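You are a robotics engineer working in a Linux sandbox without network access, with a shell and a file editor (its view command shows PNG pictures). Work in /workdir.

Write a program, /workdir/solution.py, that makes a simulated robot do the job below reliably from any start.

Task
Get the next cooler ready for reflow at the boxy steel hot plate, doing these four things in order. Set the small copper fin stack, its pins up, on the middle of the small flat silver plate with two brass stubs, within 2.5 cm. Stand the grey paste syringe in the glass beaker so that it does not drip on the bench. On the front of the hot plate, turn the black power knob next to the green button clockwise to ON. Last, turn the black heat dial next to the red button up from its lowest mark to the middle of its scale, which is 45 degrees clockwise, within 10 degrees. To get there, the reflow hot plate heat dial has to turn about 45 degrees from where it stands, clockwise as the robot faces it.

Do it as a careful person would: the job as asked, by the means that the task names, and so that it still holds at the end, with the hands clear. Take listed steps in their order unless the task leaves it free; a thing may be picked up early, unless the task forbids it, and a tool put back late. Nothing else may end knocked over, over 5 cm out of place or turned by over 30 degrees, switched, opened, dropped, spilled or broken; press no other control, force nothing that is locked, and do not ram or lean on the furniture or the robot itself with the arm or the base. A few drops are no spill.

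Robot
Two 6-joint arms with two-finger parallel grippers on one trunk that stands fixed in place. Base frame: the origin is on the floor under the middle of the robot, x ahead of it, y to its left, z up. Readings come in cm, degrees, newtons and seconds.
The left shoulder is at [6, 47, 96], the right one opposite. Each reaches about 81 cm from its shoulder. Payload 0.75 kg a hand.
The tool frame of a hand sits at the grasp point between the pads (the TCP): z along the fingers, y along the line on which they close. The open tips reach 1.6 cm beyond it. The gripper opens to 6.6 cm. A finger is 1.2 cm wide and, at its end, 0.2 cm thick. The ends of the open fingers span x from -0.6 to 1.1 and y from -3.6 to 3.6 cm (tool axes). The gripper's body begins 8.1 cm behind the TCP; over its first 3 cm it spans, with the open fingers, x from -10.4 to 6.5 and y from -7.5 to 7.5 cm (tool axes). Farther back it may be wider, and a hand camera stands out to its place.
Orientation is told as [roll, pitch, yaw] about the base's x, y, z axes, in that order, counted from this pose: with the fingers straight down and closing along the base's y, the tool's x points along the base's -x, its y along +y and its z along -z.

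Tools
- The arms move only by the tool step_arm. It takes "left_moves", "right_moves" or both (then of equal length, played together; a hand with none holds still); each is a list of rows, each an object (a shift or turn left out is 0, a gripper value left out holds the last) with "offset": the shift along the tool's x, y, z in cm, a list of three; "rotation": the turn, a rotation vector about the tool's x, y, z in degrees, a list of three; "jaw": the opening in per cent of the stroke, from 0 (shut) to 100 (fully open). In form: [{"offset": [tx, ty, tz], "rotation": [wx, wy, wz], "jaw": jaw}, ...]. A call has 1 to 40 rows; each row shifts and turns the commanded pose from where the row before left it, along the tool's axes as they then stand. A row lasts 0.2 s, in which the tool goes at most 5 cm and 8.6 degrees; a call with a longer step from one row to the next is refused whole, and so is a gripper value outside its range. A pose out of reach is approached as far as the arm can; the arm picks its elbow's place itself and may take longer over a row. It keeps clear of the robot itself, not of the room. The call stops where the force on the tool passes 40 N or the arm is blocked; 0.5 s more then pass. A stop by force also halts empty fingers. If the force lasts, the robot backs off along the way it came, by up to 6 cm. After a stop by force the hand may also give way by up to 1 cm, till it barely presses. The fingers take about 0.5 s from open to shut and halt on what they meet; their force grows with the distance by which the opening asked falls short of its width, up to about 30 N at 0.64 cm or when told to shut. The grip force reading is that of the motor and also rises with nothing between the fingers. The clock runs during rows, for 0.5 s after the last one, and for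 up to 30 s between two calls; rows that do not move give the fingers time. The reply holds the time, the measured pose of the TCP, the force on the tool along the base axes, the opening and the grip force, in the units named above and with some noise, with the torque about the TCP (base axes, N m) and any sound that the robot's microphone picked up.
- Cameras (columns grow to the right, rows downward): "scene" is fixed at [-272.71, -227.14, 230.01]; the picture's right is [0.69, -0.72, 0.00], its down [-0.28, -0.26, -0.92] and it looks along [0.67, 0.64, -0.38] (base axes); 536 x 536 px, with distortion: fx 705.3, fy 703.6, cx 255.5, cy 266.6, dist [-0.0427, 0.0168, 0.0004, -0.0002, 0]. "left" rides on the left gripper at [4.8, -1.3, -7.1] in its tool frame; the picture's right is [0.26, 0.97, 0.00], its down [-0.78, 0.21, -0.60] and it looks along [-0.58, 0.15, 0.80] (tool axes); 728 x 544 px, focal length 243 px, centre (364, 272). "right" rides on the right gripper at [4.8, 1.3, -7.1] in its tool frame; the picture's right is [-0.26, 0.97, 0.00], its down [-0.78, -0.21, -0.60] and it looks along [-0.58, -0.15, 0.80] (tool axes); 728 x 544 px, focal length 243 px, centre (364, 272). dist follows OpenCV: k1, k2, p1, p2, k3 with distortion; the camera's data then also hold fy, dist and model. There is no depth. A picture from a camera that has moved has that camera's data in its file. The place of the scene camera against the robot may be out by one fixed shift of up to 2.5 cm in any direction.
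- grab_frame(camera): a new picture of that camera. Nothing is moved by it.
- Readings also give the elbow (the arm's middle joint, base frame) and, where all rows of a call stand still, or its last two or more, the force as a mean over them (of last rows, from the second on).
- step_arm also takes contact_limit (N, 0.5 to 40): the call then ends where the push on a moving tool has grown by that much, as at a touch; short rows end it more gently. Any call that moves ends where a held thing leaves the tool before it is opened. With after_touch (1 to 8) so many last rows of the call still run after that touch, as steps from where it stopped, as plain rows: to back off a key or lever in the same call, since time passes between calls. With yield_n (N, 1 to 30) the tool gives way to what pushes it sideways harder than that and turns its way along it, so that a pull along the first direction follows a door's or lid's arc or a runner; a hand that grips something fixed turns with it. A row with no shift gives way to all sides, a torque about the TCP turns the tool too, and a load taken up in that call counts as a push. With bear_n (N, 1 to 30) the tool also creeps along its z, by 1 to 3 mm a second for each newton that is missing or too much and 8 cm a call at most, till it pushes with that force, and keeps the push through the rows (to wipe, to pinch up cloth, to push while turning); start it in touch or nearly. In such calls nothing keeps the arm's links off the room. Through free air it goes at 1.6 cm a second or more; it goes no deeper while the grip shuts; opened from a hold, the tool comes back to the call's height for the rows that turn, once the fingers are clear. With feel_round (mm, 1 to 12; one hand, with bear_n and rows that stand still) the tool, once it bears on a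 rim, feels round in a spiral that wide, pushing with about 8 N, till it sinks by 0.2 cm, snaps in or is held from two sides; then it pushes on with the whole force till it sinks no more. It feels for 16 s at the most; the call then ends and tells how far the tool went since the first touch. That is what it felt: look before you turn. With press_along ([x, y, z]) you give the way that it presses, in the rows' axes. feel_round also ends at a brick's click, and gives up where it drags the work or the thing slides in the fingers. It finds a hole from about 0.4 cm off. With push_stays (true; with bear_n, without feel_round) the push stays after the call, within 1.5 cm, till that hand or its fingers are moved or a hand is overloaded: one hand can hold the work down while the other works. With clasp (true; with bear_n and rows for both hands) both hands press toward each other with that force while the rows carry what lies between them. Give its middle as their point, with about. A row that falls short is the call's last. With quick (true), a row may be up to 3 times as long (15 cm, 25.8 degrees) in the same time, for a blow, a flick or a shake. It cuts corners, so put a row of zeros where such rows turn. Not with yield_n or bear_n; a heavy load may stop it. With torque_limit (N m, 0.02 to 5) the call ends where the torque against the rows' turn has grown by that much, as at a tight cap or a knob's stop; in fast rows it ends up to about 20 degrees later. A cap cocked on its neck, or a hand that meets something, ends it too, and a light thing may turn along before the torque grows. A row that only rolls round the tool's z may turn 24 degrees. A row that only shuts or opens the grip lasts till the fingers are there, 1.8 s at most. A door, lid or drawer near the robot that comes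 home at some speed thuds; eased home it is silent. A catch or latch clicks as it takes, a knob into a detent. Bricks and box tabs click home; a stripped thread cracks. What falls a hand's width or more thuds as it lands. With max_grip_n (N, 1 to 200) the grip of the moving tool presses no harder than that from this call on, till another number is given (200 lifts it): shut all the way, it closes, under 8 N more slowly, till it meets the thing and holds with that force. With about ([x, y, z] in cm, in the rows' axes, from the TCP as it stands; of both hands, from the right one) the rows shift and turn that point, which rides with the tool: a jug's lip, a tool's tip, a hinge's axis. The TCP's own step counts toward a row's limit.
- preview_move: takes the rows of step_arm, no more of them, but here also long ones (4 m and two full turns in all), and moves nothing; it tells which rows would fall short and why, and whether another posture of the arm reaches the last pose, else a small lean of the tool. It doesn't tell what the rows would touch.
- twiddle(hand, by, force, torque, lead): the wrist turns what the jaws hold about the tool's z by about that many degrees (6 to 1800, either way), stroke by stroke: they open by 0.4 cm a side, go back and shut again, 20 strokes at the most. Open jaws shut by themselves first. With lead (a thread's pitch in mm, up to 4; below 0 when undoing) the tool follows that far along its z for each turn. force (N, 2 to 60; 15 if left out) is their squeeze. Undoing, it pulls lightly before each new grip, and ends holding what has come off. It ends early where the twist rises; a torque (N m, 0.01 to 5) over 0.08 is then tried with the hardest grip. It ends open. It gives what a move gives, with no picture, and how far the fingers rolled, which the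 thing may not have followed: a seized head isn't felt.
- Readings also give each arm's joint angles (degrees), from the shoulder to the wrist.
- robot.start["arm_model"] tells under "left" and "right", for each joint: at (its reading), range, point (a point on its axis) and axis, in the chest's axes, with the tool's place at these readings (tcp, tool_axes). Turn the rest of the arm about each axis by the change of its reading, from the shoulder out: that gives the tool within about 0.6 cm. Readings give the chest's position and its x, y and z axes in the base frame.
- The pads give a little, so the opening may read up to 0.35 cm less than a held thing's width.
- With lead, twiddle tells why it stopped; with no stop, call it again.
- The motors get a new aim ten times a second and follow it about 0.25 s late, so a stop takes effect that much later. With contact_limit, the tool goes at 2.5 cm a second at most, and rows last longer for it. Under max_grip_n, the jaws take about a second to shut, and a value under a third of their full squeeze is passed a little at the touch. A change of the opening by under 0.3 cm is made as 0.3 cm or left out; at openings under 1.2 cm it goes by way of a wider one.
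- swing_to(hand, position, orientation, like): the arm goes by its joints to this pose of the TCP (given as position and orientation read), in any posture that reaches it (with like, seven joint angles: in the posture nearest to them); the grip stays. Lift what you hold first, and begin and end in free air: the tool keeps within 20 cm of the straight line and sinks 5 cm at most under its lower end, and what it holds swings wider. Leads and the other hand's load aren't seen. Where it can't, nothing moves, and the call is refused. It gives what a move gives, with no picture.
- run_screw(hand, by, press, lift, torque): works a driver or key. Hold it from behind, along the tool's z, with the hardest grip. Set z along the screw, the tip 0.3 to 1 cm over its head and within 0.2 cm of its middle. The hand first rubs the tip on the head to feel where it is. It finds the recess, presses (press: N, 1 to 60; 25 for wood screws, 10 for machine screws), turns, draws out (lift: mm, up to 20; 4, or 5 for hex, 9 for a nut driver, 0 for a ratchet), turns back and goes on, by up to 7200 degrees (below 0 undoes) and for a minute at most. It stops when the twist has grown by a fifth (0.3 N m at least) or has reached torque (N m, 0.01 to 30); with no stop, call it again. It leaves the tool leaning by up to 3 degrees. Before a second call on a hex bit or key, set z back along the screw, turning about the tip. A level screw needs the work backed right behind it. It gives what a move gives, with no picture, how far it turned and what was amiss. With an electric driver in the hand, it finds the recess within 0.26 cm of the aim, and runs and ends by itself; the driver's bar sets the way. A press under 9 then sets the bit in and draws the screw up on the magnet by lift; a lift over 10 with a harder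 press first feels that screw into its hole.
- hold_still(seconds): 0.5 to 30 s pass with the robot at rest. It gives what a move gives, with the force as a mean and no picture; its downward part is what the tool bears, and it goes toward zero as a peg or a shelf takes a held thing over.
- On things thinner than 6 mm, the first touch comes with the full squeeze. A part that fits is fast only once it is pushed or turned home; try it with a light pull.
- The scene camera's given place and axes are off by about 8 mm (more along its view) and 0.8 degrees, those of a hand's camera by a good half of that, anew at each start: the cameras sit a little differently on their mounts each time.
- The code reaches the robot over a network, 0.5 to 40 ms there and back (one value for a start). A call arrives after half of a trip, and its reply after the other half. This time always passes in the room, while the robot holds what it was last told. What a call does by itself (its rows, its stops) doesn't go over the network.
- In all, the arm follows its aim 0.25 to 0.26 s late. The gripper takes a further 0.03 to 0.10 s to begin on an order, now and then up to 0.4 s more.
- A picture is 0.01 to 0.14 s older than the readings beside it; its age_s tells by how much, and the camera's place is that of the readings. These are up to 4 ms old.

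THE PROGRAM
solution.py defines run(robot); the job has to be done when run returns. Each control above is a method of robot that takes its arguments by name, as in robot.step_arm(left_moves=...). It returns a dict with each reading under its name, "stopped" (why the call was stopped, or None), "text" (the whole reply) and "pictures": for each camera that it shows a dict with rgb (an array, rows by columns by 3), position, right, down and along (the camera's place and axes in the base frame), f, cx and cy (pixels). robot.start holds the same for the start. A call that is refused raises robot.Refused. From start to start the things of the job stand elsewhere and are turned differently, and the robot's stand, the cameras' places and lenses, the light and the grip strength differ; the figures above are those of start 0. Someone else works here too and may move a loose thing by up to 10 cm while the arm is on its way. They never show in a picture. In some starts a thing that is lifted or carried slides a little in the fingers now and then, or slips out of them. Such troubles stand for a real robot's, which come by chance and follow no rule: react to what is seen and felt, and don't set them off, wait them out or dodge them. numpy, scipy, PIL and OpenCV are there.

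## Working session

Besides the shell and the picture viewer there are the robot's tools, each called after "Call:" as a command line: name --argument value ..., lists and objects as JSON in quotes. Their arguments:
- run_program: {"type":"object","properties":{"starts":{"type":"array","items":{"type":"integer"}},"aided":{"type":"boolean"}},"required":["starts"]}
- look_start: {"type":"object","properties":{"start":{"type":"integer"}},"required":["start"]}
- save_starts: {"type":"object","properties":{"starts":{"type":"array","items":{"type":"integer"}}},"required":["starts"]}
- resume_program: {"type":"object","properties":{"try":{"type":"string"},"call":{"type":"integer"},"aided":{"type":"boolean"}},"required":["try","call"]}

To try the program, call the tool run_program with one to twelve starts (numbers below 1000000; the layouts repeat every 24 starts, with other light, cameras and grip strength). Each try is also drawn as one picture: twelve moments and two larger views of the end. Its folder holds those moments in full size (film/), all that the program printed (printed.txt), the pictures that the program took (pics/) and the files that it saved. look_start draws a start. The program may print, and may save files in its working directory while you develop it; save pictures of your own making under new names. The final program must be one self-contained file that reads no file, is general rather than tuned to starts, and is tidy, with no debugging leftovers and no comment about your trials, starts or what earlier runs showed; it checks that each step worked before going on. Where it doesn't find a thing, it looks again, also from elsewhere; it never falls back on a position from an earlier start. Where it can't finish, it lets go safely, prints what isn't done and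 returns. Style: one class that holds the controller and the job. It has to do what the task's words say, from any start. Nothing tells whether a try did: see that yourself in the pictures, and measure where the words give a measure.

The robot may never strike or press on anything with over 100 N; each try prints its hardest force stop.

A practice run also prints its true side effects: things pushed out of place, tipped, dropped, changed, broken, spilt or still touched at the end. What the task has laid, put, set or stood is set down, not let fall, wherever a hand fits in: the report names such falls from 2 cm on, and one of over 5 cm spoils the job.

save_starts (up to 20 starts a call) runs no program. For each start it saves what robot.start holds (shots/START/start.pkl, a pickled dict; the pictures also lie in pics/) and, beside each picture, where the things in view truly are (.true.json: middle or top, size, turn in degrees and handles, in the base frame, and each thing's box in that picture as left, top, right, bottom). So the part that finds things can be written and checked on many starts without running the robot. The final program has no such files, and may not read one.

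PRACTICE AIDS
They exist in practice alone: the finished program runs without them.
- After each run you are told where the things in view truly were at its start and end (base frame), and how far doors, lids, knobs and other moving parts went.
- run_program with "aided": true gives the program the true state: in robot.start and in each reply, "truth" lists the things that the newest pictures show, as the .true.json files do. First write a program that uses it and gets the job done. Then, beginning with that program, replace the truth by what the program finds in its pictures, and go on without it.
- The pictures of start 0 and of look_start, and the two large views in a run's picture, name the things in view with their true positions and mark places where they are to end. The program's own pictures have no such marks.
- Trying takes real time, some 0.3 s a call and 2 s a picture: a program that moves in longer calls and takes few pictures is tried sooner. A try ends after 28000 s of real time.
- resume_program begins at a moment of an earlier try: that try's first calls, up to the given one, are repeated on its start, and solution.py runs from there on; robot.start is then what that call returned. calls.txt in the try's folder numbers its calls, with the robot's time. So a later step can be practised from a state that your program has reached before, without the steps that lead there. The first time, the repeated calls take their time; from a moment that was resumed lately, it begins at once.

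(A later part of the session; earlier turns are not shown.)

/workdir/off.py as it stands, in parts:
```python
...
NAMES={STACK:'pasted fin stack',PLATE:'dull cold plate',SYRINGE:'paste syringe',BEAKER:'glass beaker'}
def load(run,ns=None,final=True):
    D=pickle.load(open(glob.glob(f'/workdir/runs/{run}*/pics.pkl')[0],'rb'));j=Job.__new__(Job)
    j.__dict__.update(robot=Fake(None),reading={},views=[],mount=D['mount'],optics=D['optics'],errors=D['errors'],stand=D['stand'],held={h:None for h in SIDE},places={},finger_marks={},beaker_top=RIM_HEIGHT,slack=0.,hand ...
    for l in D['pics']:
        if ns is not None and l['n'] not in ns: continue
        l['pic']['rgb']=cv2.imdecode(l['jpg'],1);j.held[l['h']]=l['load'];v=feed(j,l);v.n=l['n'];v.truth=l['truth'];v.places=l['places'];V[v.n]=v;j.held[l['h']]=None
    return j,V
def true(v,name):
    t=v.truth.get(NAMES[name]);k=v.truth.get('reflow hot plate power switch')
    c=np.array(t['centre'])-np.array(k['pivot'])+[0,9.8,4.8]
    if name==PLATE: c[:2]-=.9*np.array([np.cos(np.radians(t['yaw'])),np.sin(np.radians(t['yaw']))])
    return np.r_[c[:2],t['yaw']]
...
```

```bash
cd /workdir; cat src/c_calib.py
```

```text
class Trouble(Exception):
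    """A step of the job cannot be finished."""


class Job:
    def __init__(self, robot):
        self.robot = robot
        self.reading = dict(robot.start)
        self.views = []
        self.optics = {hand: robot.start["pictures"][hand] for hand in SIDE}
        self.mount = {hand: inv(self.read_pose(hand)) @ self.read_camera(self.optics[hand]) for hand in SIDE}
        self.hands = []
        self.errors = {hand: np.zeros(12) for hand in SIDE}
        self.finger_marks = {}
        self.stand = np.zeros(4)
        self.play = {hand: np.zeros(6) for hand in SIDE}
        self.strain = {hand: np.zeros(6) for hand in SIDE}
        self.held = {hand: None for hand in SIDE}
        self.places = {}
        self.beaker_top = RIM_HEIGHT
        self.slack = 4.0

    # Readings

    def read_pose(self, hand):
        roll, pitch, yaw = self.reading[f"{hand}_orientation"]
        return shift(*self.reading[f"{hand}_position"]) @ turn(Z, yaw) @ turn(Y, pitch) @ turn(X, roll) @ DOWN

    @staticmethod
    def read_camera(picture):
        pose = shift(*picture["position"])
        pose[:3, :3] = np.column_stack([picture["right"], picture["down"], picture["along"]])
        return pose

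    def joints(self, hand):
        return joints_for(hand, self.read_pose(hand))

    def width(self, hand):
        return self.reading[f"{hand}_grip_width"]

    @property
    def bench(self):
        x, y, z, yaw = self.stand
        return lying(x, y, yaw, z)

    def tool(self, hand, joints=None):
        """Where the tool truly is in the bench frame at these joint readings, or at the present ones."""
        joints = self.joints(hand) if joints is None else joints
        return inv(self.bench) @ links(hand, joints + self.errors[hand][:6])[2]

    def aim_for(self, hand, pose):
        """The joint readings at which the tool truly has this pose."""
        return joints_for(hand, self.bench @ pose) - self.errors[hand][:6]

    def lens(self, hand):
        return self.mount[hand] @ screw(self.errors[hand][6:])

    def camera(self, view):
        return self.tool(view.hand, view.joints) @ self.lens(view.hand)

    def project(self, hand, camera, points):
        """The pixels at which a hand's camera sees points; its pose is given in their frame."""
        local, optics = carry(inv(camera), points), self.optics[hand]
        return local[..., :2] / np.maximum(local[..., 2:], 0.3) * optics["f"] + [optics["cx"] - 0.5, optics["cy"] - 0.5]

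    # Pictures and calibration

    def snap(self, hand):
        picture = self.robot.grab_frame(camera=hand)["pictures"][hand]
        colour = cv2.GaussianBlur(np.asarray(picture["rgb"], np.float32), (0, 0), 0.7)
        view = SimpleNamespace(hand=hand, joints=self.joints(hand), colour=colour, grey=np.log(colour.mean(axis=2) + 25.0),
                               free=self.free_pixels(hand), marks=np.zeros((0, 6)))
        tint = np.median((colour / (colour.mean(axis=2, keepdims=True) + 1.0))[::4, ::4][view.free[::4, ::4] > 0], axis=0)
        red, green, blue = np.moveaxis(colour / tint, 2, 0)
        view.copper = np.clip(np.minimum(red - (green + blue) / 2, 3 * (red - green) - 1.5 * np.maximum(green - blue, 0)) / (red + 30.0), 0.0, 0.25) * 2
        view.lines = np.minimum(cv2.morphologyEx(view.grey, cv2.MORPH_BLACKHAT, np.ones((9, 9), np.uint8)), 0.35)
        self.views.append(view)
        return view

    def free_pixels(self, hand):
        """The mask of the pixels that the fingers and their load leave free."""
        hidden = np.zeros(np.shape(self.optics[hand]["rgb"])[:2], np.uint8)
        load = [] if self.held[hand] is None else [self.held[hand]]
        for points in fingers(FINGER, self.width(hand)) + fingers(KNUCKLE, self.width(hand)) + load:
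            cv2.fillConvexPoly(hidden, cv2.convexHull(self.project(hand, self.lens(hand), points).astype(np.int32)), 1)
        return 1.0 - cv2.dilate(hidden, np.ones((9, 9), np.uint8)).astype(np.float32)

    def find_buttons(self, view):
        """The pixels of the green and the red button and the bench origin that they imply, or None."""
        red, green, blue = np.moveaxis(view.colour, 2, 0)
        camera, optics = self.bench @ self.camera(view), self.optics[view.hand]
        blobs = []
        for tinted in (green - np.maximum(red, blue) > 0.2 * (green + 25), red - np.maximum(green, blue) > 0.5 * (red + 25)):
            _, _, stats, centres = cv2.connectedComponentsWithStats(tinted.astype(np.uint8))
            blobs.append([(centre, area) for centre, (_, _, w, h, area) in zip(centres[1:], stats[1:])
                          if area > 25 and area > 0.55 * w * h and max(w, h) < 2.2 * min(w, h)])
        best, least = None, 1.0
        for pair in product(*blobs):
            pixels, areas = (np.array(values) for values in zip(*pair))
            rays = np.c_[(pixels - [optics["cx"], optics["cy"]]) / optics["f"], np.ones(2)] @ camera[:3, :3].T
            depths = np.linalg.lstsq((rays * [[1], [-1]]).T, GREEN - RED, rcond=None)[0]
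            depth = depths.mean()
            if not 10 < depth < 80:
                continue
            sizes = np.sqrt(areas * 4 / np.pi / norm(rays, axis=1)) * depth / optics["f"] / BUTTON_WIDTH
            misfit = norm(depths[0] * rays[0] - depths[1] * rays[1] - GREEN + RED) / 1.5 + abs(np.log(sizes / 0.85)).max()
            if misfit < least:
                best, least = (pixels, camera[:3, 3] + depth * rays[0] - GREEN), misfit
        return best

    def mark_fingers(self, hand):
        """Fits the camera's place on the hand to the outline of the open fingers."""
        views = [view for view in self.views if view.hand == hand]
        image = np.clip(np.max([view.grey for view in views], axis=0), np.log(60), np.log(150))
        shares = np.linspace(0.12, 0.88, 8)[:, None]
        points, normals = [], []
        for corners in fingers(FINGER_EDGE, self.width(hand)):
            pixels = self.project(hand, self.mount[hand], corners)
            for i in range(3):
                normal = (pixels[i + 1] - pixels[i])[::-1] * [-1, 1]
                points += list(corners[i] + shares * (corners[i + 1] - corners[i]))
                normals += [normal / norm(normal) * np.sign(normal @ (pixels[i] - pixels.mean(axis=0)))] * len(shares)
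        points, normals = np.array(points), np.array(normals)
        tries = grid(*[np.arange(-1.5, 1.6, 0.2)] * 3)
        pixels = self.project(hand, self.mount[hand] @ shift(*tries.T), points)
        contrast = np.clip(sample(image, pixels + 4 * normals) - sample(image, pixels - 4 * normals), -0.4, 0.4)
        self.errors[hand][6:9] = tries[np.argmax(contrast.sum(axis=1) - 0.1 * (tries ** 2).sum(axis=1))]
        for reach in (10, 6, 4, 3):
            pixels = self.project(hand, self.lens(hand), points)
            offset, strength = seek_edge(image, np.ones_like(image), pixels, normals, reach, -1)
            self.finger_marks[hand] = np.c_[points, normals, (pixels * normals).sum(axis=1) + offset][strength > 0.06]
            self.adjust(reach / 3)
        for view in views:
            view.free = self.free_pixels(hand)

    def trace(self, view, parts, pose, reach):
        """Seeks the outline of a thing in a view.

        Gives for each outline point a mark (the point in the thing's frame, the edge's normal
        in the picture and its level along that normal), how far off the edge lay, and its strength.
        """
        camera = inv(pose) @ self.camera(view)
        shapes = [(piece, self.project(view.hand, camera, piece.points).astype(np.float32)) for piece in parts
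                  if carry(inv(camera), piece.points)[:, Z].min() > 1.0]
        found = [np.zeros((0, 8))]
        for piece, pixels in shapes:
            ring = cv2.convexHull(pixels, returnPoints=False).ravel()
            starts, ends = pixels[ring], pixels[np.roll(ring, -1)]
            lengths = norm(ends - starts, axis=1)
            run = np.r_[0, np.cumsum(lengths)]
            count = int(np.clip(run[-1] / 4, 8, 70))
            marks = (np.arange(count) + 0.5) * run[-1] / count
            edge = np.searchsorted(run, marks) - 1
            share = ((marks - run[edge]) / lengths[edge])[:, None]
            points = piece.points[ring[edge]] * (1 - share) + piece.points[np.roll(ring, -1)[edge]] * share
            normals = (ends - starts)[edge, ::-1] * [1, -1] / lengths[edge, None]
            spots = self.project(view.hand, camera, points)
            offset, strength = seek_edge(getattr(view, piece.channel), view.free, spots, normals, reach, piece.inside)
            outer = np.ones(count, bool)
            for other, corners in shapes:
                if other is not piece and other.inside == piece.inside:
                    hull = cv2.convexHull(corners)
                    outer &= [cv2.pointPolygonTest(hull, tuple(spot), True) < -1.0 for spot in spots]
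            marks = np.c_[points, normals, (spots * normals).sum(axis=1) + offset, offset, strength]
            found.append(marks[outer])
        return np.vstack(found)

    def adjust(self, scale):
        """Fits the joint offsets, the camera mounts and the bench frame to all marks."""
        groups = []
        for hand in SIDE:
            views = [view for view in self.views if view.hand == hand]
            if views:
                groups.append((hand, np.array([view.joints for view in views]),
                               np.repeat(np.arange(len(views)), [len(view.marks) for view in views]),
                               np.vstack([view.marks for view in views])))
        before = self.stand.copy()

        def misses(hand, cameras, marks):
            pixels = self.project(hand, cameras, marks[:, None, :3])[:, 0]
            return (pixels * marks[:, 3:5]).sum(axis=1) - marks[:, 5]

        def residuals(values):
            self.errors, self.stand = {"left": values[:12], "right": values[12:24]}, values[24:]
            errors = []
            for hand, joints, owners, marks in groups:
                errors.append(misses(hand, (self.tool(hand, joints) @ self.lens(hand))[owners], marks))
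                if hand in self.finger_marks:
                    errors.append(misses(hand, self.lens(hand), self.finger_marks[hand]))
            return np.r_[soften(np.concatenate(errors) / scale), values[:24] / np.tile(ARM_DOUBT, 2),
                         (values[24:27] - before[:3]) / 30.0, values[27] / 5.0]

        residuals(least_squares(residuals, np.r_[self.errors["left"], self.errors["right"], self.stand],
                                method="lm", x_scale=1.0, ftol=1e-4, max_nfev=600).x)

    def align(self, views, reaches):
        """Refines the calibration with the edges of the hot plate in these views."""
        for reach in reaches:
            for view in views:
                marks = self.trace(view, HOT_PLATE, np.eye(4), reach)
                view.marks = marks[marks[:, 7] > 0.06, :6]
            self.adjust(max(reach / 4, 0.6))

    def calibrate(self):
        sightings = [(view, self.find_buttons(view)) for view in self.views]
        sightings = [(view, found) for view, found in sightings if found]
        self.stand[:3] = np.median([found[1] for _, found in sightings], axis=0)
        for hand in self.hands:
            self.mark_fingers(hand)
        for view, (pixels, _) in sightings:
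            view.marks = np.tile(np.c_[np.repeat([GREEN, RED], 2, axis=0), np.tile(np.eye(2), (2, 1)), pixels.ravel()], (4, 1))
        for scale in (20.0, 5.0, 2.0):
            self.adjust(scale)
        self.align(self.views, (10, 7, 5, 3, 2))
```

```bash
cd /workdir; cat src/d_find.py src/e_move.py
```

```text
    # Finding the loose things

    def overhead(self, views, channel, level):
        """A map of one channel at a level above the bench, against its background; unseen cells are NaN."""
        layers = []
        for view in views:
            pixels = self.project(view.hand, self.camera(view), MAP + [0, 0, level])
            layer = np.where(sample(view.free, pixels) > 0.99, sample(getattr(view, channel), pixels), np.nan)
            if np.isfinite(layer).any():
                layers.append(layer - np.nanmedian(layer))
        layers = np.sort(layers + [np.full(MAP.shape[:2], np.nan)], axis=0)
        counts = np.isfinite(layers).sum(axis=0)[None]
        return np.mean([np.take_along_axis(layers, rank, 0)[0] for rank in (np.maximum(counts - 1, 0) // 2, counts // 2)], axis=0)

    def spot(self, name, views, height):
        """The likeliest few places (x, y, yaw) of a thing."""
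        thing = THINGS[name]
        chart = self.overhead(views, thing.parts[0].channel, thing.level + height)
        spectrum = fft.rfft2(np.clip(np.nan_to_num(chart), -0.1, 0.45).astype(np.float32))
        yaws, scores = np.arange(0.0, thing.period, 10.0), []
        for yaw in yaws:
            means = []
            for points in thing.patches:
                kernel = np.zeros(chart.shape, np.float32)
                np.add.at(kernel, tuple(np.rint(-turn(Z, yaw)[:2, :2] @ points.T / CELL).astype(int)), 1 / len(points))
                means.append(fft.irfft2(spectrum * fft.rfft2(kernel)))
            scores.append(means[0] - (np.max(means[1:], axis=0) + np.mean(means[1:], axis=0)) / 2)
        scores = np.array(scores)
        scores[:, (MAP[..., X] > -1.0) & (abs(MAP[..., Y]) < 16.0)] = -1.0
        places = []
        for _ in range(5):
            k, i, j = np.unravel_index(scores.argmax(), scores.shape)
            places.append(np.array([MAP_X[i], MAP_Y[j], yaws[k]]))
            near = np.hypot(MAP[..., X] - MAP_X[i], MAP[..., Y] - MAP_Y[j]) < 3.0
            scores[(abs(wrap(yaws - yaws[k], thing.period)) < 55)[:, None, None] & near] = -1.0
        return places

    def fit(self, parts, views, pose_of, values, doubt, reaches=(9, 6, 4, 2)):
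        """Fits the values that pose a thing to its edges; also gives the share of its outline that was met."""
        cameras = [self.camera(view) for view in views]
        for reach in reaches:
            marks = [self.trace(view, parts, pose_of(values), reach) for view in views]
            strong = [found[found[:, 7] > 0.04] for found in marks]

            def misses(trial):
                return np.concatenate([(self.project(view.hand, camera, carry(pose_of(trial), found[:, :3])) * found[:, 3:5]).sum(axis=1)
                                       - found[:, 5] for camera, view, found in zip(cameras, views, strong)])

            values = least_squares(lambda trial, start=values: np.r_[soften(misses(trial) / max(reach / 3, 1.0)),
                                                                     (trial - start) / doubt],
                                   values, method="lm", x_scale=1.0, ftol=1e-3).x
        seen = sum((found[:, 7] >= 0).sum() for found in marks)
        return values, (abs(misses(values)) < 1.5).sum() / max(seen, 0.75 * max(map(len, marks)), 20)

    def find(self, name, views, height=0.0):
        """The place (x, y, yaw) of a thing that stands at this height in these views, or None."""
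        tries = self.spot(name, views, height) + ([self.places[name]] if name in self.places else [])
        fits = [self.fit(THINGS[name].parts, views, lambda values: lying(*values, height), place, [1.0, 1.0, 10.0])
                for place in tries]
        self.last_fits = fits
        place, share = max(fits, key=lambda result: result[1])
        return place if share > THINGS[name].proof else None

    # Clearance

    def distance(self, points, ignore=()):
        """How far points in the bench frame are from the nearest obstacle."""
        boxes = [(shift(13.5), (13.5, 15.0, 6.4)), (shift(14.1), (12.0, 13.0, 7.5)), (shift(17.0, 4.0, 34.0), (9.0, 12.0, 10.0)),
                 (shift(22.0, 60.0), (16.0, 24.0, 20.0)), (inv(self.bench) @ shift(-11.0), (30.0, 70.0, 46.5)),
                 (shift(-0.5, -0.6, 3.5), (0.5, 4.1, 1.3))]
        boxes += [(shift(*(pivot + [-1.35, 0, -1.7])), (1.35, 1.7, 1.7)) for name, pivot in KNOBS.items() if name not in ignore]
        boxes += [(lying(*self.places[name]), half) for name, half in BULK.items() if name in self.places and name not in ignore]
        gaps = [box_distance(points, pose, np.array(half)) for pose, half in boxes]
        if "bench" not in ignore:
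            gaps.append(points[..., Z] - (0.0 if BEAKER in self.places else RIM_HEIGHT))
        if BEAKER in self.places:
            aside = norm(points[..., :2] - self.places[BEAKER][:2], axis=-1) - RIM
            above = points[..., Z] - self.beaker_top
            gaps.append(np.hypot(abs(aside), np.maximum(points[..., Z] - RIM_HEIGHT, 0)) - 0.15 if BEAKER in ignore else
                        np.hypot(np.maximum(aside, 0), np.maximum(above, 0)) + np.minimum(np.maximum(aside, above), 0) - 0.5)
        return np.min(gaps, axis=0) - self.slack

    def clearance(self, hand, joints, width=STROKE, load=None, ignore=()):
        """The least gap of arm, hand and load at each set of joint readings, less what their place is in doubt."""
        elbow, wrist, tool = (inv(self.bench) @ frame for frame in links(hand, joints + self.errors[hand][:6]))
        skin = np.vstack(fingers(FINGER_SKIN, width) + [BODY] + ([] if load is None else [load]))
        gaps = self.distance(carry(tool, skin), ignore) - np.clip(-0.1 * skin[:, Z], 0.0, 0.8)
        arm = np.concatenate([carry(wrist, grid([0], [0], np.arange(-30, 1, 3))), carry(tool, grid([0], [0], [-17, -14]))], axis=-2)
        return np.minimum(gaps.min(axis=-1), self.distance(arm, ignore).min(axis=-1) - 5.0)

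    def rate(self, hand, poses, width=STROKE, load=None, ignore=(), wanted=1.5):
        """A cost for each pose that grows near the joints' limits and near obstacles, and is infinite beyond."""
        joints = self.aim_for(hand, poses)
        room = np.minimum(joints - JOINT_LOW, JOINT_HIGH - joints).min(axis=-1)
        cost = np.full(room.shape, np.inf)
        reached = np.flatnonzero(room > 0)
        for start in range(0, len(reached), 400):
            some = reached[start:start + 400]
            gap = self.clearance(hand, joints[some], width, load, ignore)
            cost[some] = np.where(gap > 0, 3 * np.maximum(1 - gap / wanted, 0) ** 2 + 3 * np.maximum(1 - room[some] / 20, 0) ** 2, np.inf)
        return cost

    # Moving

    def step(self, hand, rows, **limits):
        self.reading.update(self.robot.step_arm(**{f"{hand}_moves": rows}, **limits))
        return not self.reading["stopped"]

    def drive(self, hand, path, pace):
        """Takes the arm through a list of joint readings, taking up the play of its joints. False if it was stopped."""
        start, play = self.joints(hand), self.play[hand]
        loose = JOINT_PLAY + PLAY_PER_CM * norm((self.read_pose(hand)[:3, 3] - SHOULDER[hand])[:2])
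        aims = [start + play]
        for change, joints in zip(np.diff([start, *path], axis=0), path):
            play = np.clip(play + 4.0 * loose * change, -loose, loose)
            probe = links(hand, np.linspace(aims[-1], joints + play, 9))[2]
            hops = np.array([unscrew(hop) for hop in inv(probe[:-1]) @ probe[1:]])
            count = int(8 * max(norm(hops[:, :3], axis=1).max(), norm(hops[:, 3:], axis=1).max() / 2.2) / pace) + 1
            aims += list(np.linspace(aims[-1], joints + play, count + 1)[1:])
        poses = links(hand, np.array(aims))[2]
        rows = [{"offset": hop[:3].tolist(), "rotation": hop[3:].tolist()} for hop in map(unscrew, inv(poses[:-1]) @ poses[1:])]
        through = all(self.step(hand, rows[i:i + 40]) for i in range(0, len(rows), 40))
        lag = (aims[-1] - self.joints(hand)) * through
        self.play[hand] = np.clip(lag, -loose, loose)
        self.strain[hand] = (self.strain[hand] + lag - self.play[hand]) * through
        return through

    def nudge(self, hand, pose):
        """One short move to a pose. Where the shoulder would hardly turn, the finer joints stand in for it."""
        goal = self.aim_for(hand, pose)
        change = goal[1] - self.joints(hand)[1]
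        if abs(change) < 0.5:
            effect = np.array([unscrew(hop) for hop in inv(pose) @ self.tool(hand, goal + np.eye(6))]).T
            effect[3:] *= 0.05
            goal = goal + np.insert(np.linalg.lstsq(np.delete(effect, 1, axis=1), effect[:, 1] * change, rcond=None)[0], 1, -change)
        return self.drive(hand, [goal], 1.2)

    def miss(self, hand, pose):
        error = unscrew(inv(pose) @ self.tool(hand))
        return max(norm(error[:3]), norm(error[3:]) / 10)

    def settle(self, hand, pose, within=0.2, tries=5):
        """Corrects the tool's pose till it reads right; False if it does not get there."""
        for _ in range(tries):
            if self.miss(hand, pose) < within or not self.nudge(hand, pose):
                break
        return self.miss(hand, pose) < within

    def relax(self, hand):
        """Takes back the part of the command that the tool could not follow."""
        self.play[hand], self.strain[hand] = self.play[hand] + self.strain[hand], np.zeros(6)
        self.drive(hand, [self.joints(hand)], 1.2)

    def slide(self, hand, pose, stride=1.2):
        """Moves the tool straight to a pose in corrected strides. If something holds it back, it gives up gently."""
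        start = self.tool(hand)
        way = unscrew(inv(start) @ pose)
        count = int(max(norm(way[:3]), norm(way[3:]) / 5) / stride) + 1
        for index in range(1, count + 1):
            self.strain[hand] = np.zeros(6)
            waypoint = start @ screw(way * index / count)
            if not (self.nudge(hand, waypoint) and self.settle(hand, waypoint, 0.6, 1)):
                self.relax(hand)
                return False
        return True

    def route(self, hand, goal, ignore=()):
        """The best way from here to some joint readings, over raised points if need be, and its least gap."""
        def raised(joints):
            pose = self.tool(hand, joints)
            options = [self.aim_for(hand, shift(z=rise) @ pose) for rise in (3.0, 8.0)]
            options += [joints - [0, lean, bend, 0, 0, 0] for lean, bend in ((7, -3), (15, -8), (28, -18))]
            return [[]] + [[option] for option in options if (option > JOINT_LOW - 3).all() and (option < JOINT_HIGH + 3).all()]

        start, load = self.joints(hand), self.held[hand]
        wanted = 3.0 if load is None else 1.8
        gaps = {}
        best = None
        for first, last in product(raised(start), raised(goal)):
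            path = [start, *first, *last, goal]
            for a, b in zip(path, path[1:]):
                if (key := (a.tobytes(), b.tobytes())) not in gaps:
                    joints = np.linspace(a, b, int(abs(b - a).max() / 3) + 4)
                    places = self.tool(hand, joints)[:, :3, 3]
                    gaps[key] = self.clearance(hand, joints, self.width(hand), load, ignore), places
            gap, places = (np.concatenate(values) for values in zip(*(gaps[a.tobytes(), b.tobytes()] for a, b in zip(path, path[1:]))))
            hops = np.r_[0, norm(np.diff(places, axis=0), axis=1)]
            needed = np.minimum(wanted, np.minimum(gap[0] + 0.3 * np.cumsum(hops), gap[-1] + 0.3 * (hops.sum() - np.cumsum(hops))))
            short = np.maximum(needed - gap, 0).max()
            cost = hops.sum() + 60 * short + 2 * len(path) + (0 if load is None else 2 * places[:, Z].max())
            if best is None or cost < best[0]:
                best = cost, path[1:], short
        return best[1:]

    def travel(self, hand, pose, ignore=()):
        """Takes the tool to a pose through free air, after sending the other arm out of the way."""
        self.park(OTHER[hand])
        self.go(hand, self.aim_for(hand, pose), ignore)

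    def go(self, hand, goal, ignore=()):
        for _ in range(3):
            path, _ = self.route(hand, goal, ignore)
            if self.drive(hand, path, 3.2 if self.held[hand] is None else 1.6):
                return
        raise Trouble(f"the {hand} arm is blocked")

    def park(self, hand):
        home = joints_for(hand, shift(28.0, SHOULDER[hand][Y], 117.0) @ DOWN)
        if abs(self.joints(hand) - home).max() > 6:
            self.go(hand, home)

    def grip(self, hand, width, **limits):
        self.step(hand, [{"jaw": 100.0 * min(width / STROKE, 1.0)}, {}], **limits)

    # Looking

    def glance(self, hand):
        self.step(hand, [{}])
        return self.snap(hand)

    def get_bearings(self):
        """Finds the hot plate, and calibrates both arms on it."""
        for hand in SIDE:
            self.drive(hand, [joints_for(hand, shift(28.0, SHOULDER[hand][Y], 117.0) @ DOWN)], 3.2)
        for azimuth, hand in product((20.0, -10.0, 50.0), SIDE):
            side = SIDE[hand]
            self.drive(hand, [joints_for(hand, shift(30.0, 24.0 * side, 116.0) @ pointing(-azimuth * side, 40.0))], 3.2)
            found = self.find_buttons(self.glance(hand))
            if found:
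                self.stand[:3] = found[1]
                break
        else:
            raise Trouble("the hot plate is nowhere to be seen")
        azimuth, tilt, roll, away = grid(np.arange(-60, 61, 10), (22, 36, 50), (-30, 0, 30), (24, 30, 36)).T
        poses = shift(-2.0, 0.0, 3.0) @ pointing(azimuth, tilt, roll) @ shift(z=-away)
        for hand in (hand, OTHER[hand]):
            options = np.flatnonzero(self.rate(hand, poses) < 1.0)
            if len(options) < 15:
                continue
            self.hands.append(hand)
            joints = self.aim_for(hand, poses[options])
            chosen = [norm(joints - joints.mean(axis=0), axis=1).argmin()]
            for _ in range(4):
                chosen.append(norm((joints[:, None] - joints[chosen]) * [2, 2, 1, 1, 1, 0.5], axis=2).min(axis=1).argmax())
            for index in chosen[:1] + sorted(chosen[1:], key=lambda index: joints[index, 5]):
                self.travel(hand, poses[options[index]])
                self.glance(hand)
        self.calibrate()
        self.slack = 0.0

    def vantage(self, points, away, hands, tilt, unlike):
        """A hand and a pose from which it sees some points from about that far, unlike some earlier views."""
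        azimuth, tilts, aside, back = grid(np.arange(-105, 106, 15), (0, 15, 30, 45, 60), (-0.05, 0.2), away + np.array([0, 5, 11, 20])).T
        poses = shift(*points.mean(axis=0)) @ pointing(azimuth, tilts) @ shift(aside * back, 0.0, -back)
        options = []
        for hand in hands:
            cameras = poses @ self.lens(hand)
            cost = self.rate(hand, poses, self.width(hand), self.held[hand], wanted=4.0) + abs(tilts - tilt) / 25 + (back - away) / 6
            cost += 15 * (1 - sample(self.free_pixels(hand), self.project(hand, cameras, points)).mean(axis=1))
            cost += abs(self.aim_for(hand, poses) - self.joints(hand)).max(axis=1) / 60
            for view in unlike:
                cost += 4 * np.exp(-norm(cameras[:, :3, 3] - self.camera(view)[:3, 3], axis=1) / 10)
            options.append((cost.min(), hand, poses[cost.argmin()]))
        cost, hand, pose = min(options, key=lambda option: option[0])
        if not np.isfinite(cost):
            raise Trouble("no camera can be brought to look there")
        return hand, pose

    def look(self, points, away, hands=None, tilt=10.0, unlike=()):
        hand, pose = self.vantage(points, away, hands or self.hands, tilt, unlike)
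        self.travel(hand, pose)
        return self.observe(hand)

    def observe(self, hand):
        view = self.glance(hand)
        self.align([view], (5, 2))
        return view

    def survey(self, unlike=()):
        """Views of the whole bench in front of the hot plate."""
        views = []
        for y in (-20.0, 0.0, 20.0):
            views.append(self.look(grid(np.arange(-28, -1, 3), y + np.arange(-12, 13, 3), [1.0]), 27.0, unlike=[*unlike, *views]))
        return views

    def note(self, name, views, height=0.0):
        """Updates the place of a thing from some views; False if they do not show it."""
        place = self.find(name, views, height)
        if place is None:
            return False
        if name in self.places:
            place[2] = self.places[name][2] + wrap(place[2] - self.places[name][2], THINGS[name].period)
        self.places[name] = place
        return True

    def search(self, name):
        """Finds a thing anew: near its last place first, then all over the bench, from ever other points."""
        views = []
        if name in self.places:
            x, y, _ = self.places[name]
            for away in (22.0, 28.0):
                views.append(self.look(grid(x + np.arange(-9, 10, 3), y + np.arange(-9, 10, 3), [THINGS[name].level]), away, unlike=views))
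                if self.note(name, views):
                    return
        for _ in range(2):
            views += self.survey(views)
            if self.note(name, views[-3:]) or self.note(name, views):
                return
        raise Trouble(f"the {name} cannot be found")
```

```bash
cd /workdir; cat src/f_stack.py devjob.py off.py tmp/show.py; ls runs tmp
```

```text
    # The fin stack

    def stack_plan(self, place, goals, goal_costs, hands):
        """The cheapest way to take the stack from a place to one of some goal poses: cost, hand, grasp and goal."""
        flip, tilt, along = grid((0, 180), (-12, 0, 12, 24, 34, 44), (0.0, -1.0, -2.0)).T
        grasps = turn(Z, flip) @ shift(along, 0.0, 0.7 + 0.5 * abs(np.sin(np.radians(tilt)))) @ pointing(0.0, tilt) @ inv(TIPS)
        best = np.inf, None, None, None
        for hand in hands:
            picks = lying(*place) @ grasps
            cost = self.rate(hand, picks, ignore=(STACK, "bench")) + self.rate(hand, picks @ shift(z=-6.0), ignore=(STACK,))
            cost += (tilt / 40) ** 2 + along ** 2
            for index in np.argsort(cost):
                if cost[index] >= best[0]:
                    break
                puts = goals @ grasps[index]
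                totals = cost[index] + goal_costs + self.rate(hand, puts, ignore=(STACK, PLATE, "bench"))
                totals += self.rate(hand, shift(z=3.0) @ puts, ignore=(STACK, PLATE)) / 2
                if totals.min() < best[0]:
                    best = totals.min(), hand, grasps[index], goals[totals.argmin()]
        return best

    def plate_goals(self):
        """Poses of the stack on the plate, and what each costs for being askew or off the middle."""
        x, y, yaw = self.places[PLATE]
        twist, back = grid(np.arange(0, 360, 15), (0.0, 0.8)).T
        return lying(x - back, y, yaw + twist, PLATE_HEIGHT), 1.5 * abs(np.sin(np.radians(twist))) + 2.0 * back

import sys,pickle,time,glob,os
exec(''.join(open(f).read() for f in sorted(glob.glob('/workdir/src/*.py'))))
np.set_printoptions(linewidth=200,suppress=True,precision=2)
NAMES={STACK:'pasted fin stack',PLATE:'dull cold plate',SYRINGE:'paste syringe',BEAKER:'glass beaker'}
class Dev(Job):
    def __init__(s,robot,state=None):
        s.f=open('log.txt','w');s.pics=[];s.truth={};s.n=0;s.t0=time.time()
        if state:
            s.__dict__.update(pickle.load(open(state,'rb')));s.robot=robot;s.reading.update(robot.start);s.views=[SimpleNamespace(**v) for v in s.views]
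        else: super().__init__(robot)
        s.eat(robot.start)
    def eat(s,r):
        for t in r.get('truth') or []: s.truth[t['name']]=t
    def log(s,*a): print(s.n,*a,file=s.f,flush=True)
    def say(s,*a): s.log('##',*a);print(*a)
    def true(s,name):
        t=s.truth.get(NAMES[name]);k=s.truth.get('reflow hot plate power switch')
        if not t or not k: return np.full(3,np.nan)
        c=np.array(t['centre'])-np.array(k['pivot'])+[0,9.8,4.8]
        if name==PLATE: c[:2]-=.9*np.array([np.cos(np.radians(t['yaw'])),np.sin(np.radians(t['yaw']))])
        return np.r_[c[:2],t['yaw']]
    def step(s,hand,rows,**k):
        ok=super().step(hand,rows,**k);s.n+=1;s.eat(s.reading);T=s.tool(hand)
        s.log(hand,len(rows),k or '','p',T[:3,3],'z',T[:3,2],'q',s.joints(hand).round(1),'F',s.reading[hand+'_ft_force'],'w',s.width(hand),s.reading[hand+'_finger_force'],'t',s.reading['clock'],'' if ok else s.reading['stopped'],*[l for l in s.reading['text'].split('\n') if 'sound' in l.lower()])
        return ok
    def snap(s,hand):
        rb=s.robot;r=rb.grab_frame(camera=hand);s.n+=1;s.eat(r)
        s.robot=SimpleNamespace(grab_frame=lambda camera:r);v=super().snap(hand);s.robot=rb;v.n=s.n
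        s.pics.append(dict(n=s.n,h=hand,pic={k:x for k,x in r['pictures'][hand].items() if k!='rgb'},jpg=cv2.imencode('.png',np.asarray(r['pictures'][hand]['rgb']))[1],read={k:x for k,x in s.reading.items() if k not in('pictures','truth')},truth=dict(s.truth),load=s.held[hand],errors={h:e.copy() for h,e in s.errors.items()},stand=s.stand.copy(),places=dict(s.places)))
        s.log('snap',hand);return v
    def find(s,name,views,height=0.):
        p=super().find(name,views,height)
        s.log('find',name,[v.n for v in views],p,'true',s.true(name),[round(float(x[1]),2) for x in s.last_fits]);return p
    def route(s,hand,goal,ignore=()):
        r=super().route(hand,goal,ignore);s.log('route',len(r[0]),'short',round(r[1],2));return r
    def state(s,name='state.pkl'):
        d={k:v for k,v in s.__dict__.items() if k not in('robot','f','pics','t0')};d['reading']={k:v for k,v in s.reading.items() if k!='pictures'}
        d['views']=[{k:getattr(v,k) for k in('hand','joints','marks','n')} for v in s.views]
        pickle.dump(d,open(name,'wb'));s.say('state',name,'at call',s.n)
    def save(s):
        pickle.dump(dict(pics=s.pics,mount=s.mount,optics=s.optics,errors=s.errors,stand=s.stand),open('pics.pkl','wb'));s.say('real %.0f s, cpu %.0f, calls %d'%(time.time()-s.t0,time.process_time(),s.n))
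import sys,pickle,time,glob; sys.path.insert(0,'/workdir')
SRC=''.join(open(f).read() for f in sorted(glob.glob('/workdir/src/*.py')))
exec(SRC)
class Fake:
    def __init__(s,start): s.start=start
    def grab_frame(s,camera): return {'pictures':{camera:s.pic}}
def feed(j,l):
    j.robot.pic=l['pic'];j.reading.update(l['read']);return j.snap(l['h'])
def draw(j,v,things,reach=2):
    im=(255*(np.clip(v.colour[:,:,::-1],0,255)/255)**.8).astype('u1')
    for parts,pose in things:
        m=j.trace(v,parts,pose,reach)
        for p,r in zip(j.project(v.hand,inv(pose)@j.camera(v),m[:,:3]),m): 
            if 0<=p[0]<727 and 0<=p[1]<543: im[int(round(p[1])),int(round(p[0]))]=(0,255,0) if r[7]>.06 and abs(r[6])<1.2 else (0,0,255)
    return np.ascontiguousarray(im[::-1,::-1])
np.set_printoptions(linewidth=200,suppress=True,precision=2)
NAMES={STACK:'pasted fin stack',PLATE:'dull cold plate',SYRINGE:'paste syringe',BEAKER:'glass beaker'}
def load(run,ns=None,final=True):
    D=pickle.load(open(glob.glob(f'/workdir/runs/{run}*/pics.pkl')[0],'rb'));j=Job.__new__(Job)
    j.__dict__.update(robot=Fake(None),reading={},views=[],mount=D['mount'],optics=D['optics'],errors=D['errors'],stand=D['stand'],held={h:None for h in SIDE},places={},finger_marks={},beaker_top=RIM_HEIGHT,slack=0.,hands=list(SIDE),play={h:np.zeros(6) for h in SIDE});V={}
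    for l in D['pics']:
        if ns is not None and l['n'] not in ns: continue
        l['pic']['rgb']=cv2.imdecode(l['jpg'],1);j.held[l['h']]=l['load'];v=feed(j,l);v.n=l['n'];v.truth=l['truth'];v.places=l['places'];V[v.n]=v;j.held[l['h']]=None
    return j,V
def true(v,name):
    t=v.truth.get(NAMES[name]);k=v.truth.get('reflow hot plate power switch')
    c=np.array(t['centre'])-np.array(k['pivot'])+[0,9.8,4.8]
    if name==PLATE: c[:2]-=.9*np.array([np.cos(np.radians(t['yaw'])),np.sin(np.radians(t['yaw']))])
    return np.r_[c[:2],t['yaw']]
def tile(ims,cols,out='/workdir/tmp/a.png',scale=1.):
    ims=list(ims)
    while len(ims)%cols: ims.append(ims[0]*0)
    cv2.imwrite(out,cv2.resize(np.vstack([np.hstack(ims[i:i+cols]) for i in range(0,len(ims),cols)]),None,fx=scale,fy=scale,interpolation=cv2.INTER_AREA))
def label(im,t): cv2.putText(im,str(t),(5,22),0,.7,(0,255,255),2);return im
exec(open('/workdir/off.py').read())
# show.py cols scale run:n,n,n ...
ims=[]
for a in sys.argv[3:]:
    run,ns=a.split(':');ns=[int(x) for x in ns.split(',')] if ns[0]!='-' else int(ns)
    if isinstance(ns,int): ns=[p['n'] for p in pickle.load(open(glob.glob(f'/workdir/runs/{run}*/pics.pkl')[0],'rb'))['pics']][ns:]
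    j,V=load(run,ns)
    ims+=[label(draw(j,v,[(HOT_PLATE,np.eye(4))]+[(THINGS[n].parts,lying(*p)) for n,p in v.places.items()]),f'{run} {k}') for k,v in V.items()]
tile(ims,int(sys.argv[1]),scale=float(sys.argv[2]))
runs:
003_start0
004_start13
004_start5
004_start7
005_start13
006_start3
007_start0
007_start5
007_start8
008_start0
008_start5
008_start8
009_start5

tmp:
Js.pkl
a.png
b.png
cal13.pkl
cal5.pkl
cal7.pkl
show.py
t1.py
t10.py
t11.py
t12.py
t2.py
t3.py
t4.py
t5.py
t6.py
t7.py
t8.py
t9.py
```

View /workdir/start0/pics/000_left.png

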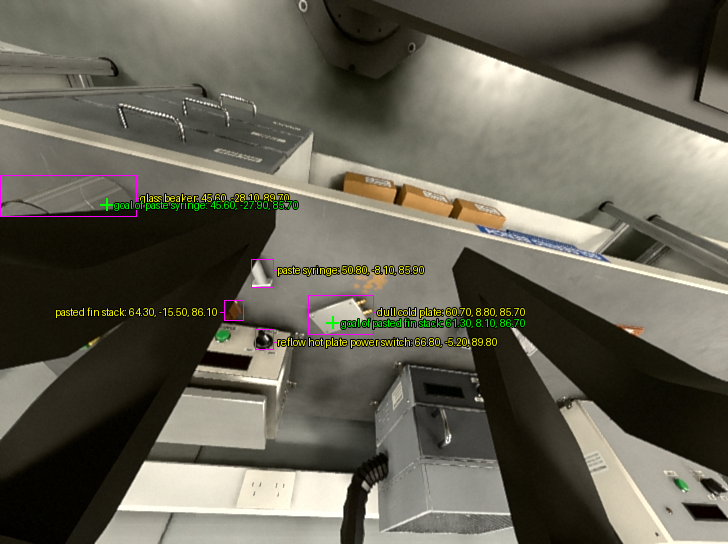

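```bash
cd /workdir; cat summ.py | head -30; python3 - <<'E'
import json,glob,numpy as np
N={'pasted fin stack':'stk','dull cold plate':'plt','paste syringe':'syr','glass beaker':'bkr'}
for s in range(24):
    T={}
    for f in glob.glob(f'shots/{s}/pics/*.true.json'):
        d=json.load(open(f))
        d=d if isinstance(d,list) else d.get('things',d)
        for t in d: T[t['name']]=t
    k=T['reflow hot plate power switch'];o=np.array(k['pivot'])-[0,9.8,4.8]
    print(s,'H',o[:2].round(0),*[f"{N[n]} {np.round(np.array(T[n]['centre'])-o)[:2].astype(int)} {T[n]['yaw']:.0f}" for n in N if n in T])
E
```

```text
import json,glob,pickle,sys,os
for s in sorted(int(x) for x in os.listdir('shots')):
    d=pickle.load(open(f'shots/{s}/start.pkl','rb'))
    T={}
    for c in ['scene','left','right']:
        for t in json.load(open(f'shots/{s}/pics/000_{c}.true.json'))['things']:
            T[t['name']]=t
    print('start',s,d['left_position'],d['right_position'],d['chest position'],d['left_orientation'],d['pictures']['left']['f'],d['pictures']['right']['f'],d['pictures']['left']['rgb'].shape)
    for n,t in T.items():
        if n=='force stand':continue
        print('   ',n,t['centre'],t.get('size',''),t.get('yaw',''),t.get('tilt',''),t.get('foot_top_z',''),t.get('axis',''),t.get('now',''))
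0 H [ 68. -15.] stk [-4  0] -70 plt [-7 24] 129 syr [-17   7] -162 bkr [-22 -13] 90
1 H [68. -5.] stk [-9 -4] -33 plt [-19  19] 54 syr [-23 -12] 10 bkr [-23 -19] 90
2 H [ 58. -15.] stk [-10 -12] -170 plt [-15  21] -73 syr [-22   2] 141 bkr [-23 -15] 90
3 H [58.  5.] stk [-6 -9] 134 plt [-14  16] 15 syr [-25  -2] 100 bkr [-26 -18] 86
4 H [58.  5.] stk [-4 -5] 15 plt [-20   9] -132 syr [-20  -8] -79 bkr [-13 -15] 90
5 H [58. -5.] stk [-10  -2] 97 plt [-9 22] 161 syr [-23   9] -118 bkr [-24  -4] -59
6 H [63.  0.] stk [-27  -2] 90 plt [-7 17] 50 syr [-12 -11] -116 bkr [-23 -16] 90
7 H [63.  0.] stk [-13  -5] 11 plt [-10   7] -6 syr [-20   5] 93 bkr [-26 -18] -88
8 H [63. 30.] stk [-8  3] 0 plt [-8 15] 166 syr [-18   7] 79 bkr [-24 -10] 175
9 H [58.  5.] stk [-4  5] -179 plt [-18  15] 157 syr [-21   7] 5 bkr [-14 -14] -94
10 H [ 63. -10.] stk [-11   8] -54 plt [-6 23] 129 syr [-22  11] 121 bkr [-24 -12] -83
11 H [58. -5.] stk [-8  6] -114 plt [-19  17] 171 syr [-22   0] -47 bkr [-24 -16] 27
12 H [58. -5.] stk [ -8 -17] -80 plt [-6 10] -27 syr [-23  -6] 63 bkr [-26 -30] -174
13 H [58. -5.] stk [-8  5] 153 plt [-17  22] -104 syr [-19   8] -85 bkr [-16 -10] -104
14 H [58. -5.] stk [-6 -8] -69 plt [-18  19] -130 syr [-21   4] -57 bkr [-23 -11] -156
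15 H [ 68. -15.] stk [-7  9] 145 plt [-15  21] 17 syr [-4 -5] -106 bkr [-23  -8] -68
16 H [58. -5.] stk [-9  3] 134 plt [-15  17] -147 syr [-25  -1] -174 bkr [-24 -14] 112
17 H [ 63. -10.] stk [-8 -8] 162 plt [-16  18] 173 syr [-26  -9] 49 bkr [-23 -21] 90
18 H [58. -5.] stk [-4  7] -69 plt [-19  14] 19 syr [-14  -1] 139 bkr [-24 -21] 103
19 H [63. -5.] stk [-6 -1] 71 plt [-16  16] -77 syr [-17  -3] -147 bkr [-21 -17] 156
20 H [63.  0.] stk [-7 -4] 108 plt [-10  12] 129 syr [-22   4] -47 bkr [-21 -14] 81
21 H [ 63. -10.] stk [-6  2] 151 plt [-17  20] 151 syr [-24  -7] 144 bkr [-11 -12] -168
22 H [63. 10.] stk [-7  5] 174 plt [-15  19] 74 syr [-24   1] 84 bkr [-26 -22] -171
23 H [63.  0.] stk [-13  -6] 43 plt [-8 17] -27 syr [-26  -3] 36 bkr [-23 -18] 90
```

```bash
cd /workdir; ls runs/008_start0 runs/008_start8; python3 - <<'E'
exec(open('/workdir/off.py').read())
for run,name in(('008_start0',BEAKER),('008_start8',STACK)):
    D=pickle.load(open(f'/workdir/runs/{run}/pics.pkl','rb'))
    for l in D['pics']:
        t=l['truth'].get(NAMES[name]);print(run,l['n'],l['h'],l['read'][l['h']+'_position'],t and (t['centre'],t['yaw']))
E
cat runs/008_start5/printed.txt | tail -20; cat runs/008_start5/*.py 2>/dev/null | head -60
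```

```text
runs/008_start0:
calls.txt
film
film.png
log.txt
pics
pics.pkl
printed.txt
solution.py
state.pkl

runs/008_start8:
calls.txt
film
film.png
log.txt
pics
pics.pkl
printed.txt
solution.py
state.pkl
008_start0 5 left [29.94, 23.86, 115.64] ([45.6, -28.1, 89.7], 90.0)
008_start0 8 left [51.11, -2.35, 102.41] ([45.6, -28.1, 89.7], 90.0)
008_start0 11 left [51.34, 9.72, 109.61] ([45.6, -28.1, 89.7], 90.0)
008_start0 14 left [56.34, 1.98, 102.1] ([45.6, -28.1, 89.7], 90.0)
008_start0 17 left [47.4, 7.16, 110.05] ([45.6, -28.1, 89.7], 90.0)
008_start0 20 left [39.21, -4.74, 110.09] ([45.6, -28.1, 89.7], 90.0)
008_start0 24 right [48.76, -19.9, 111.1] ([45.6, -28.1, 89.7], 90.0)
008_start0 27 right [51.65, -37.8, 109.31] ([45.6, -28.1, 89.7], 90.0)
008_start0 30 right [44.02, -31.69, 110.41] ([45.6, -28.1, 89.7], 90.0)
008_start0 33 right [37.53, -13.95, 110.16] ([45.6, -28.1, 89.7], 90.0)
008_start0 36 right [39.33, -4.51, 109.99] ([45.6, -28.1, 89.7], 90.0)
008_start0 39 right [43.44, -26.63, 110.19] ([45.6, -28.1, 89.7], 90.0)
008_start0 42 right [36.26, -6.31, 106.52] ([45.6, -28.1, 89.7], 90.0)
008_start0 46 left [43.08, 13.42, 110.34] ([45.6, -28.1, 89.7], 90.0)
008_start8 5 left [29.52, 23.93, 115.17] ([54.9, 33.4, 86.1], 0.0)
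008_start8 8 left [52.1, 31.71, 109.98] ([54.9, 33.4, 86.1], 0.0)
008_start8 11 left [39.88, 48.02, 111.77] ([54.9, 33.4, 86.1], 0.0)
008_start8 14 left [39.58, 37.86, 107.63] ([54.9, 33.4, 86.1], 0.0)
008_start8 17 left [33.09, 29.84, 111.2] ([54.9, 33.4, 86.1], 0.0)
008_start8 20 left [40.14, 12.18, 111.55] ([54.9, 33.4, 86.1], 0.0)
008_start8 23 left [29.81, 5.24, 105.79] ([54.9, 33.4, 86.1], 0.0)
008_start8 26 left [38.07, 21.63, 110.57] ([54.9, 33.4, 86.1], 0.0)
008_start8 29 left [37.67, 41.61, 110.71] ([54.9, 33.4, 86.1], 0.0)
008_start8 32 left [54.55, 33.65, 92.76] ([55.1, 28.0, 86.1], 2.0)
008_start8 48 left [55.06, 31.25, 91.46] ([55.1, 28.0, 86.1], 2.0)
008_start8 51 left [55.06, 31.21, 91.46] ([55.1, 28.0, 86.1], 2.0)
008_start8 56 left [55.03, 31.17, 94.98] ([55.1, 28.0, 86.1], 2.0)
008_start8 60 left [55.83, 41.18, 95.68] ([55.1, 28.0, 86.1], 2.0)
008_start8 63 left [55.93, 41.2, 95.71] ([55.1, 28.0, 86.1], 2.0)
008_start8 70 left [55.85, 41.17, 101.06] ([55.1, 28.0, 86.1], 2.0)
fin stack [-10.17  -1.87  96.51] [-10.1  -1.9  97. ] [0.79 0.16 0.34 0.19]
cold plate [ -8.49  21.66 160.34] [ -8.35  21.61 161.  ] [0.95 0.95 0.2  0.21]
syringe [-23.3    9.25 242.12] [ -23.2    9.1 -118. ] [0.74 0.45 0.18 0.24]
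beaker [-23.89  -3.88   9.25] [-24.   -3.7 -59. ] [0.6  0.1  0.06 0.25]
state state.pkl at call 46
2.00748524165371 left
[-10.29  -1.79  96.47] [-10.1  -1.9  97. ]
{'name': 'pasted fin stack', 'centre': [47.8, -6.9, 86.1], 'size': [8.0, 6.0, 2.3], 'yaw': 97.0, 'tilt': 0, 'foot_top_z': [85.0, 87.3]}
{'name': 'pasted fin stack', 'centre': [47.8, -6.9, 86.1], 'size': [8.0, 6.0, 2.3], 'yaw': 97.0, 'tilt': 0, 'foot_top_z': [85.0, 87.3]}
{'name': 'pasted fin stack', 'centre': [47.8, -6.9, 86.1], 'size': [8.0, 6.0, 2.3], 'yaw': 97.0, 'tilt': 0, 'foot_top_z': [85.0, 87.3]}
real 118 s, cpu 24, calls 83
Traceback (most recent call last):
  File "solution.py", line 27, in run
    j.slide(h,shift(z=5)@j.tool(h),within=.5);v=j.observe(h);j.note(STACK,[v],1.4);j.say(j.places[STACK],j.true(STACK),j.true(PLATE))
                                                                                         ~~~~~~~~^^^^^^^
KeyError: 'fin stack'
exec(open('/workdir/devjob.py').read())
def run(robot):
    j=Dev(robot)
    try:
        j.get_bearings()
        j.say(j.stand,j.errors)
        V=j.survey()
        for n in THINGS:
            j.note(n,j.views)
            j.say(n,j.places.get(n),j.true(n),np.array([x[1] for x in j.last_fits]))
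        j.state()
        cost,h,g,goal=j.stack_plan(j.places[STACK],*j.plate_goals(),j.hands)
        j.say(cost,h)
        if h is None: return
        pick=lying(*j.places[STACK])@g
        j.travel(h,shift(z=5)@pick);v=j.observe(h);j.note(STACK,[v]);j.say(j.places[STACK],j.true(STACK))
        pick=lying(*j.places[STACK])@g
        j.slide(h,shift(z=3)@pick)
        j.slide(h,pick,contact_limit=8);j.glance(h)
        j.grip(h,0);j.glance(h)
        g=inv(lying(*j.places[STACK]))@j.tool(h)
        j.held[h]=carry(inv(g),shell((-4,4),(-3,3),(0,2.3)));del j.places[STACK]
        j.slide(h,shift(z=3.5)@j.tool(h),within=.5);j.glance(h);j.say(j.truth[NAMES[STACK]])
        j.travel(h,shift(z=2.5)@goal@g);j.glance(h);j.say(j.truth[NAMES[STACK]])
        j.slide(h,shift(z=-.15)@goal@g,contact_limit=5);j.glance(h);j.say(j.truth[NAMES[STACK]])
        j.grip(h,6.6);j.held[h]=None
        j.slide(h,shift(z=5)@j.tool(h),within=.5);v=j.observe(h);j.note(STACK,[v],1.4);j.say(j.places[STACK],j.true(STACK),j.true(PLATE))
        j.state('state2.pkl')
    finally: j.save()
```

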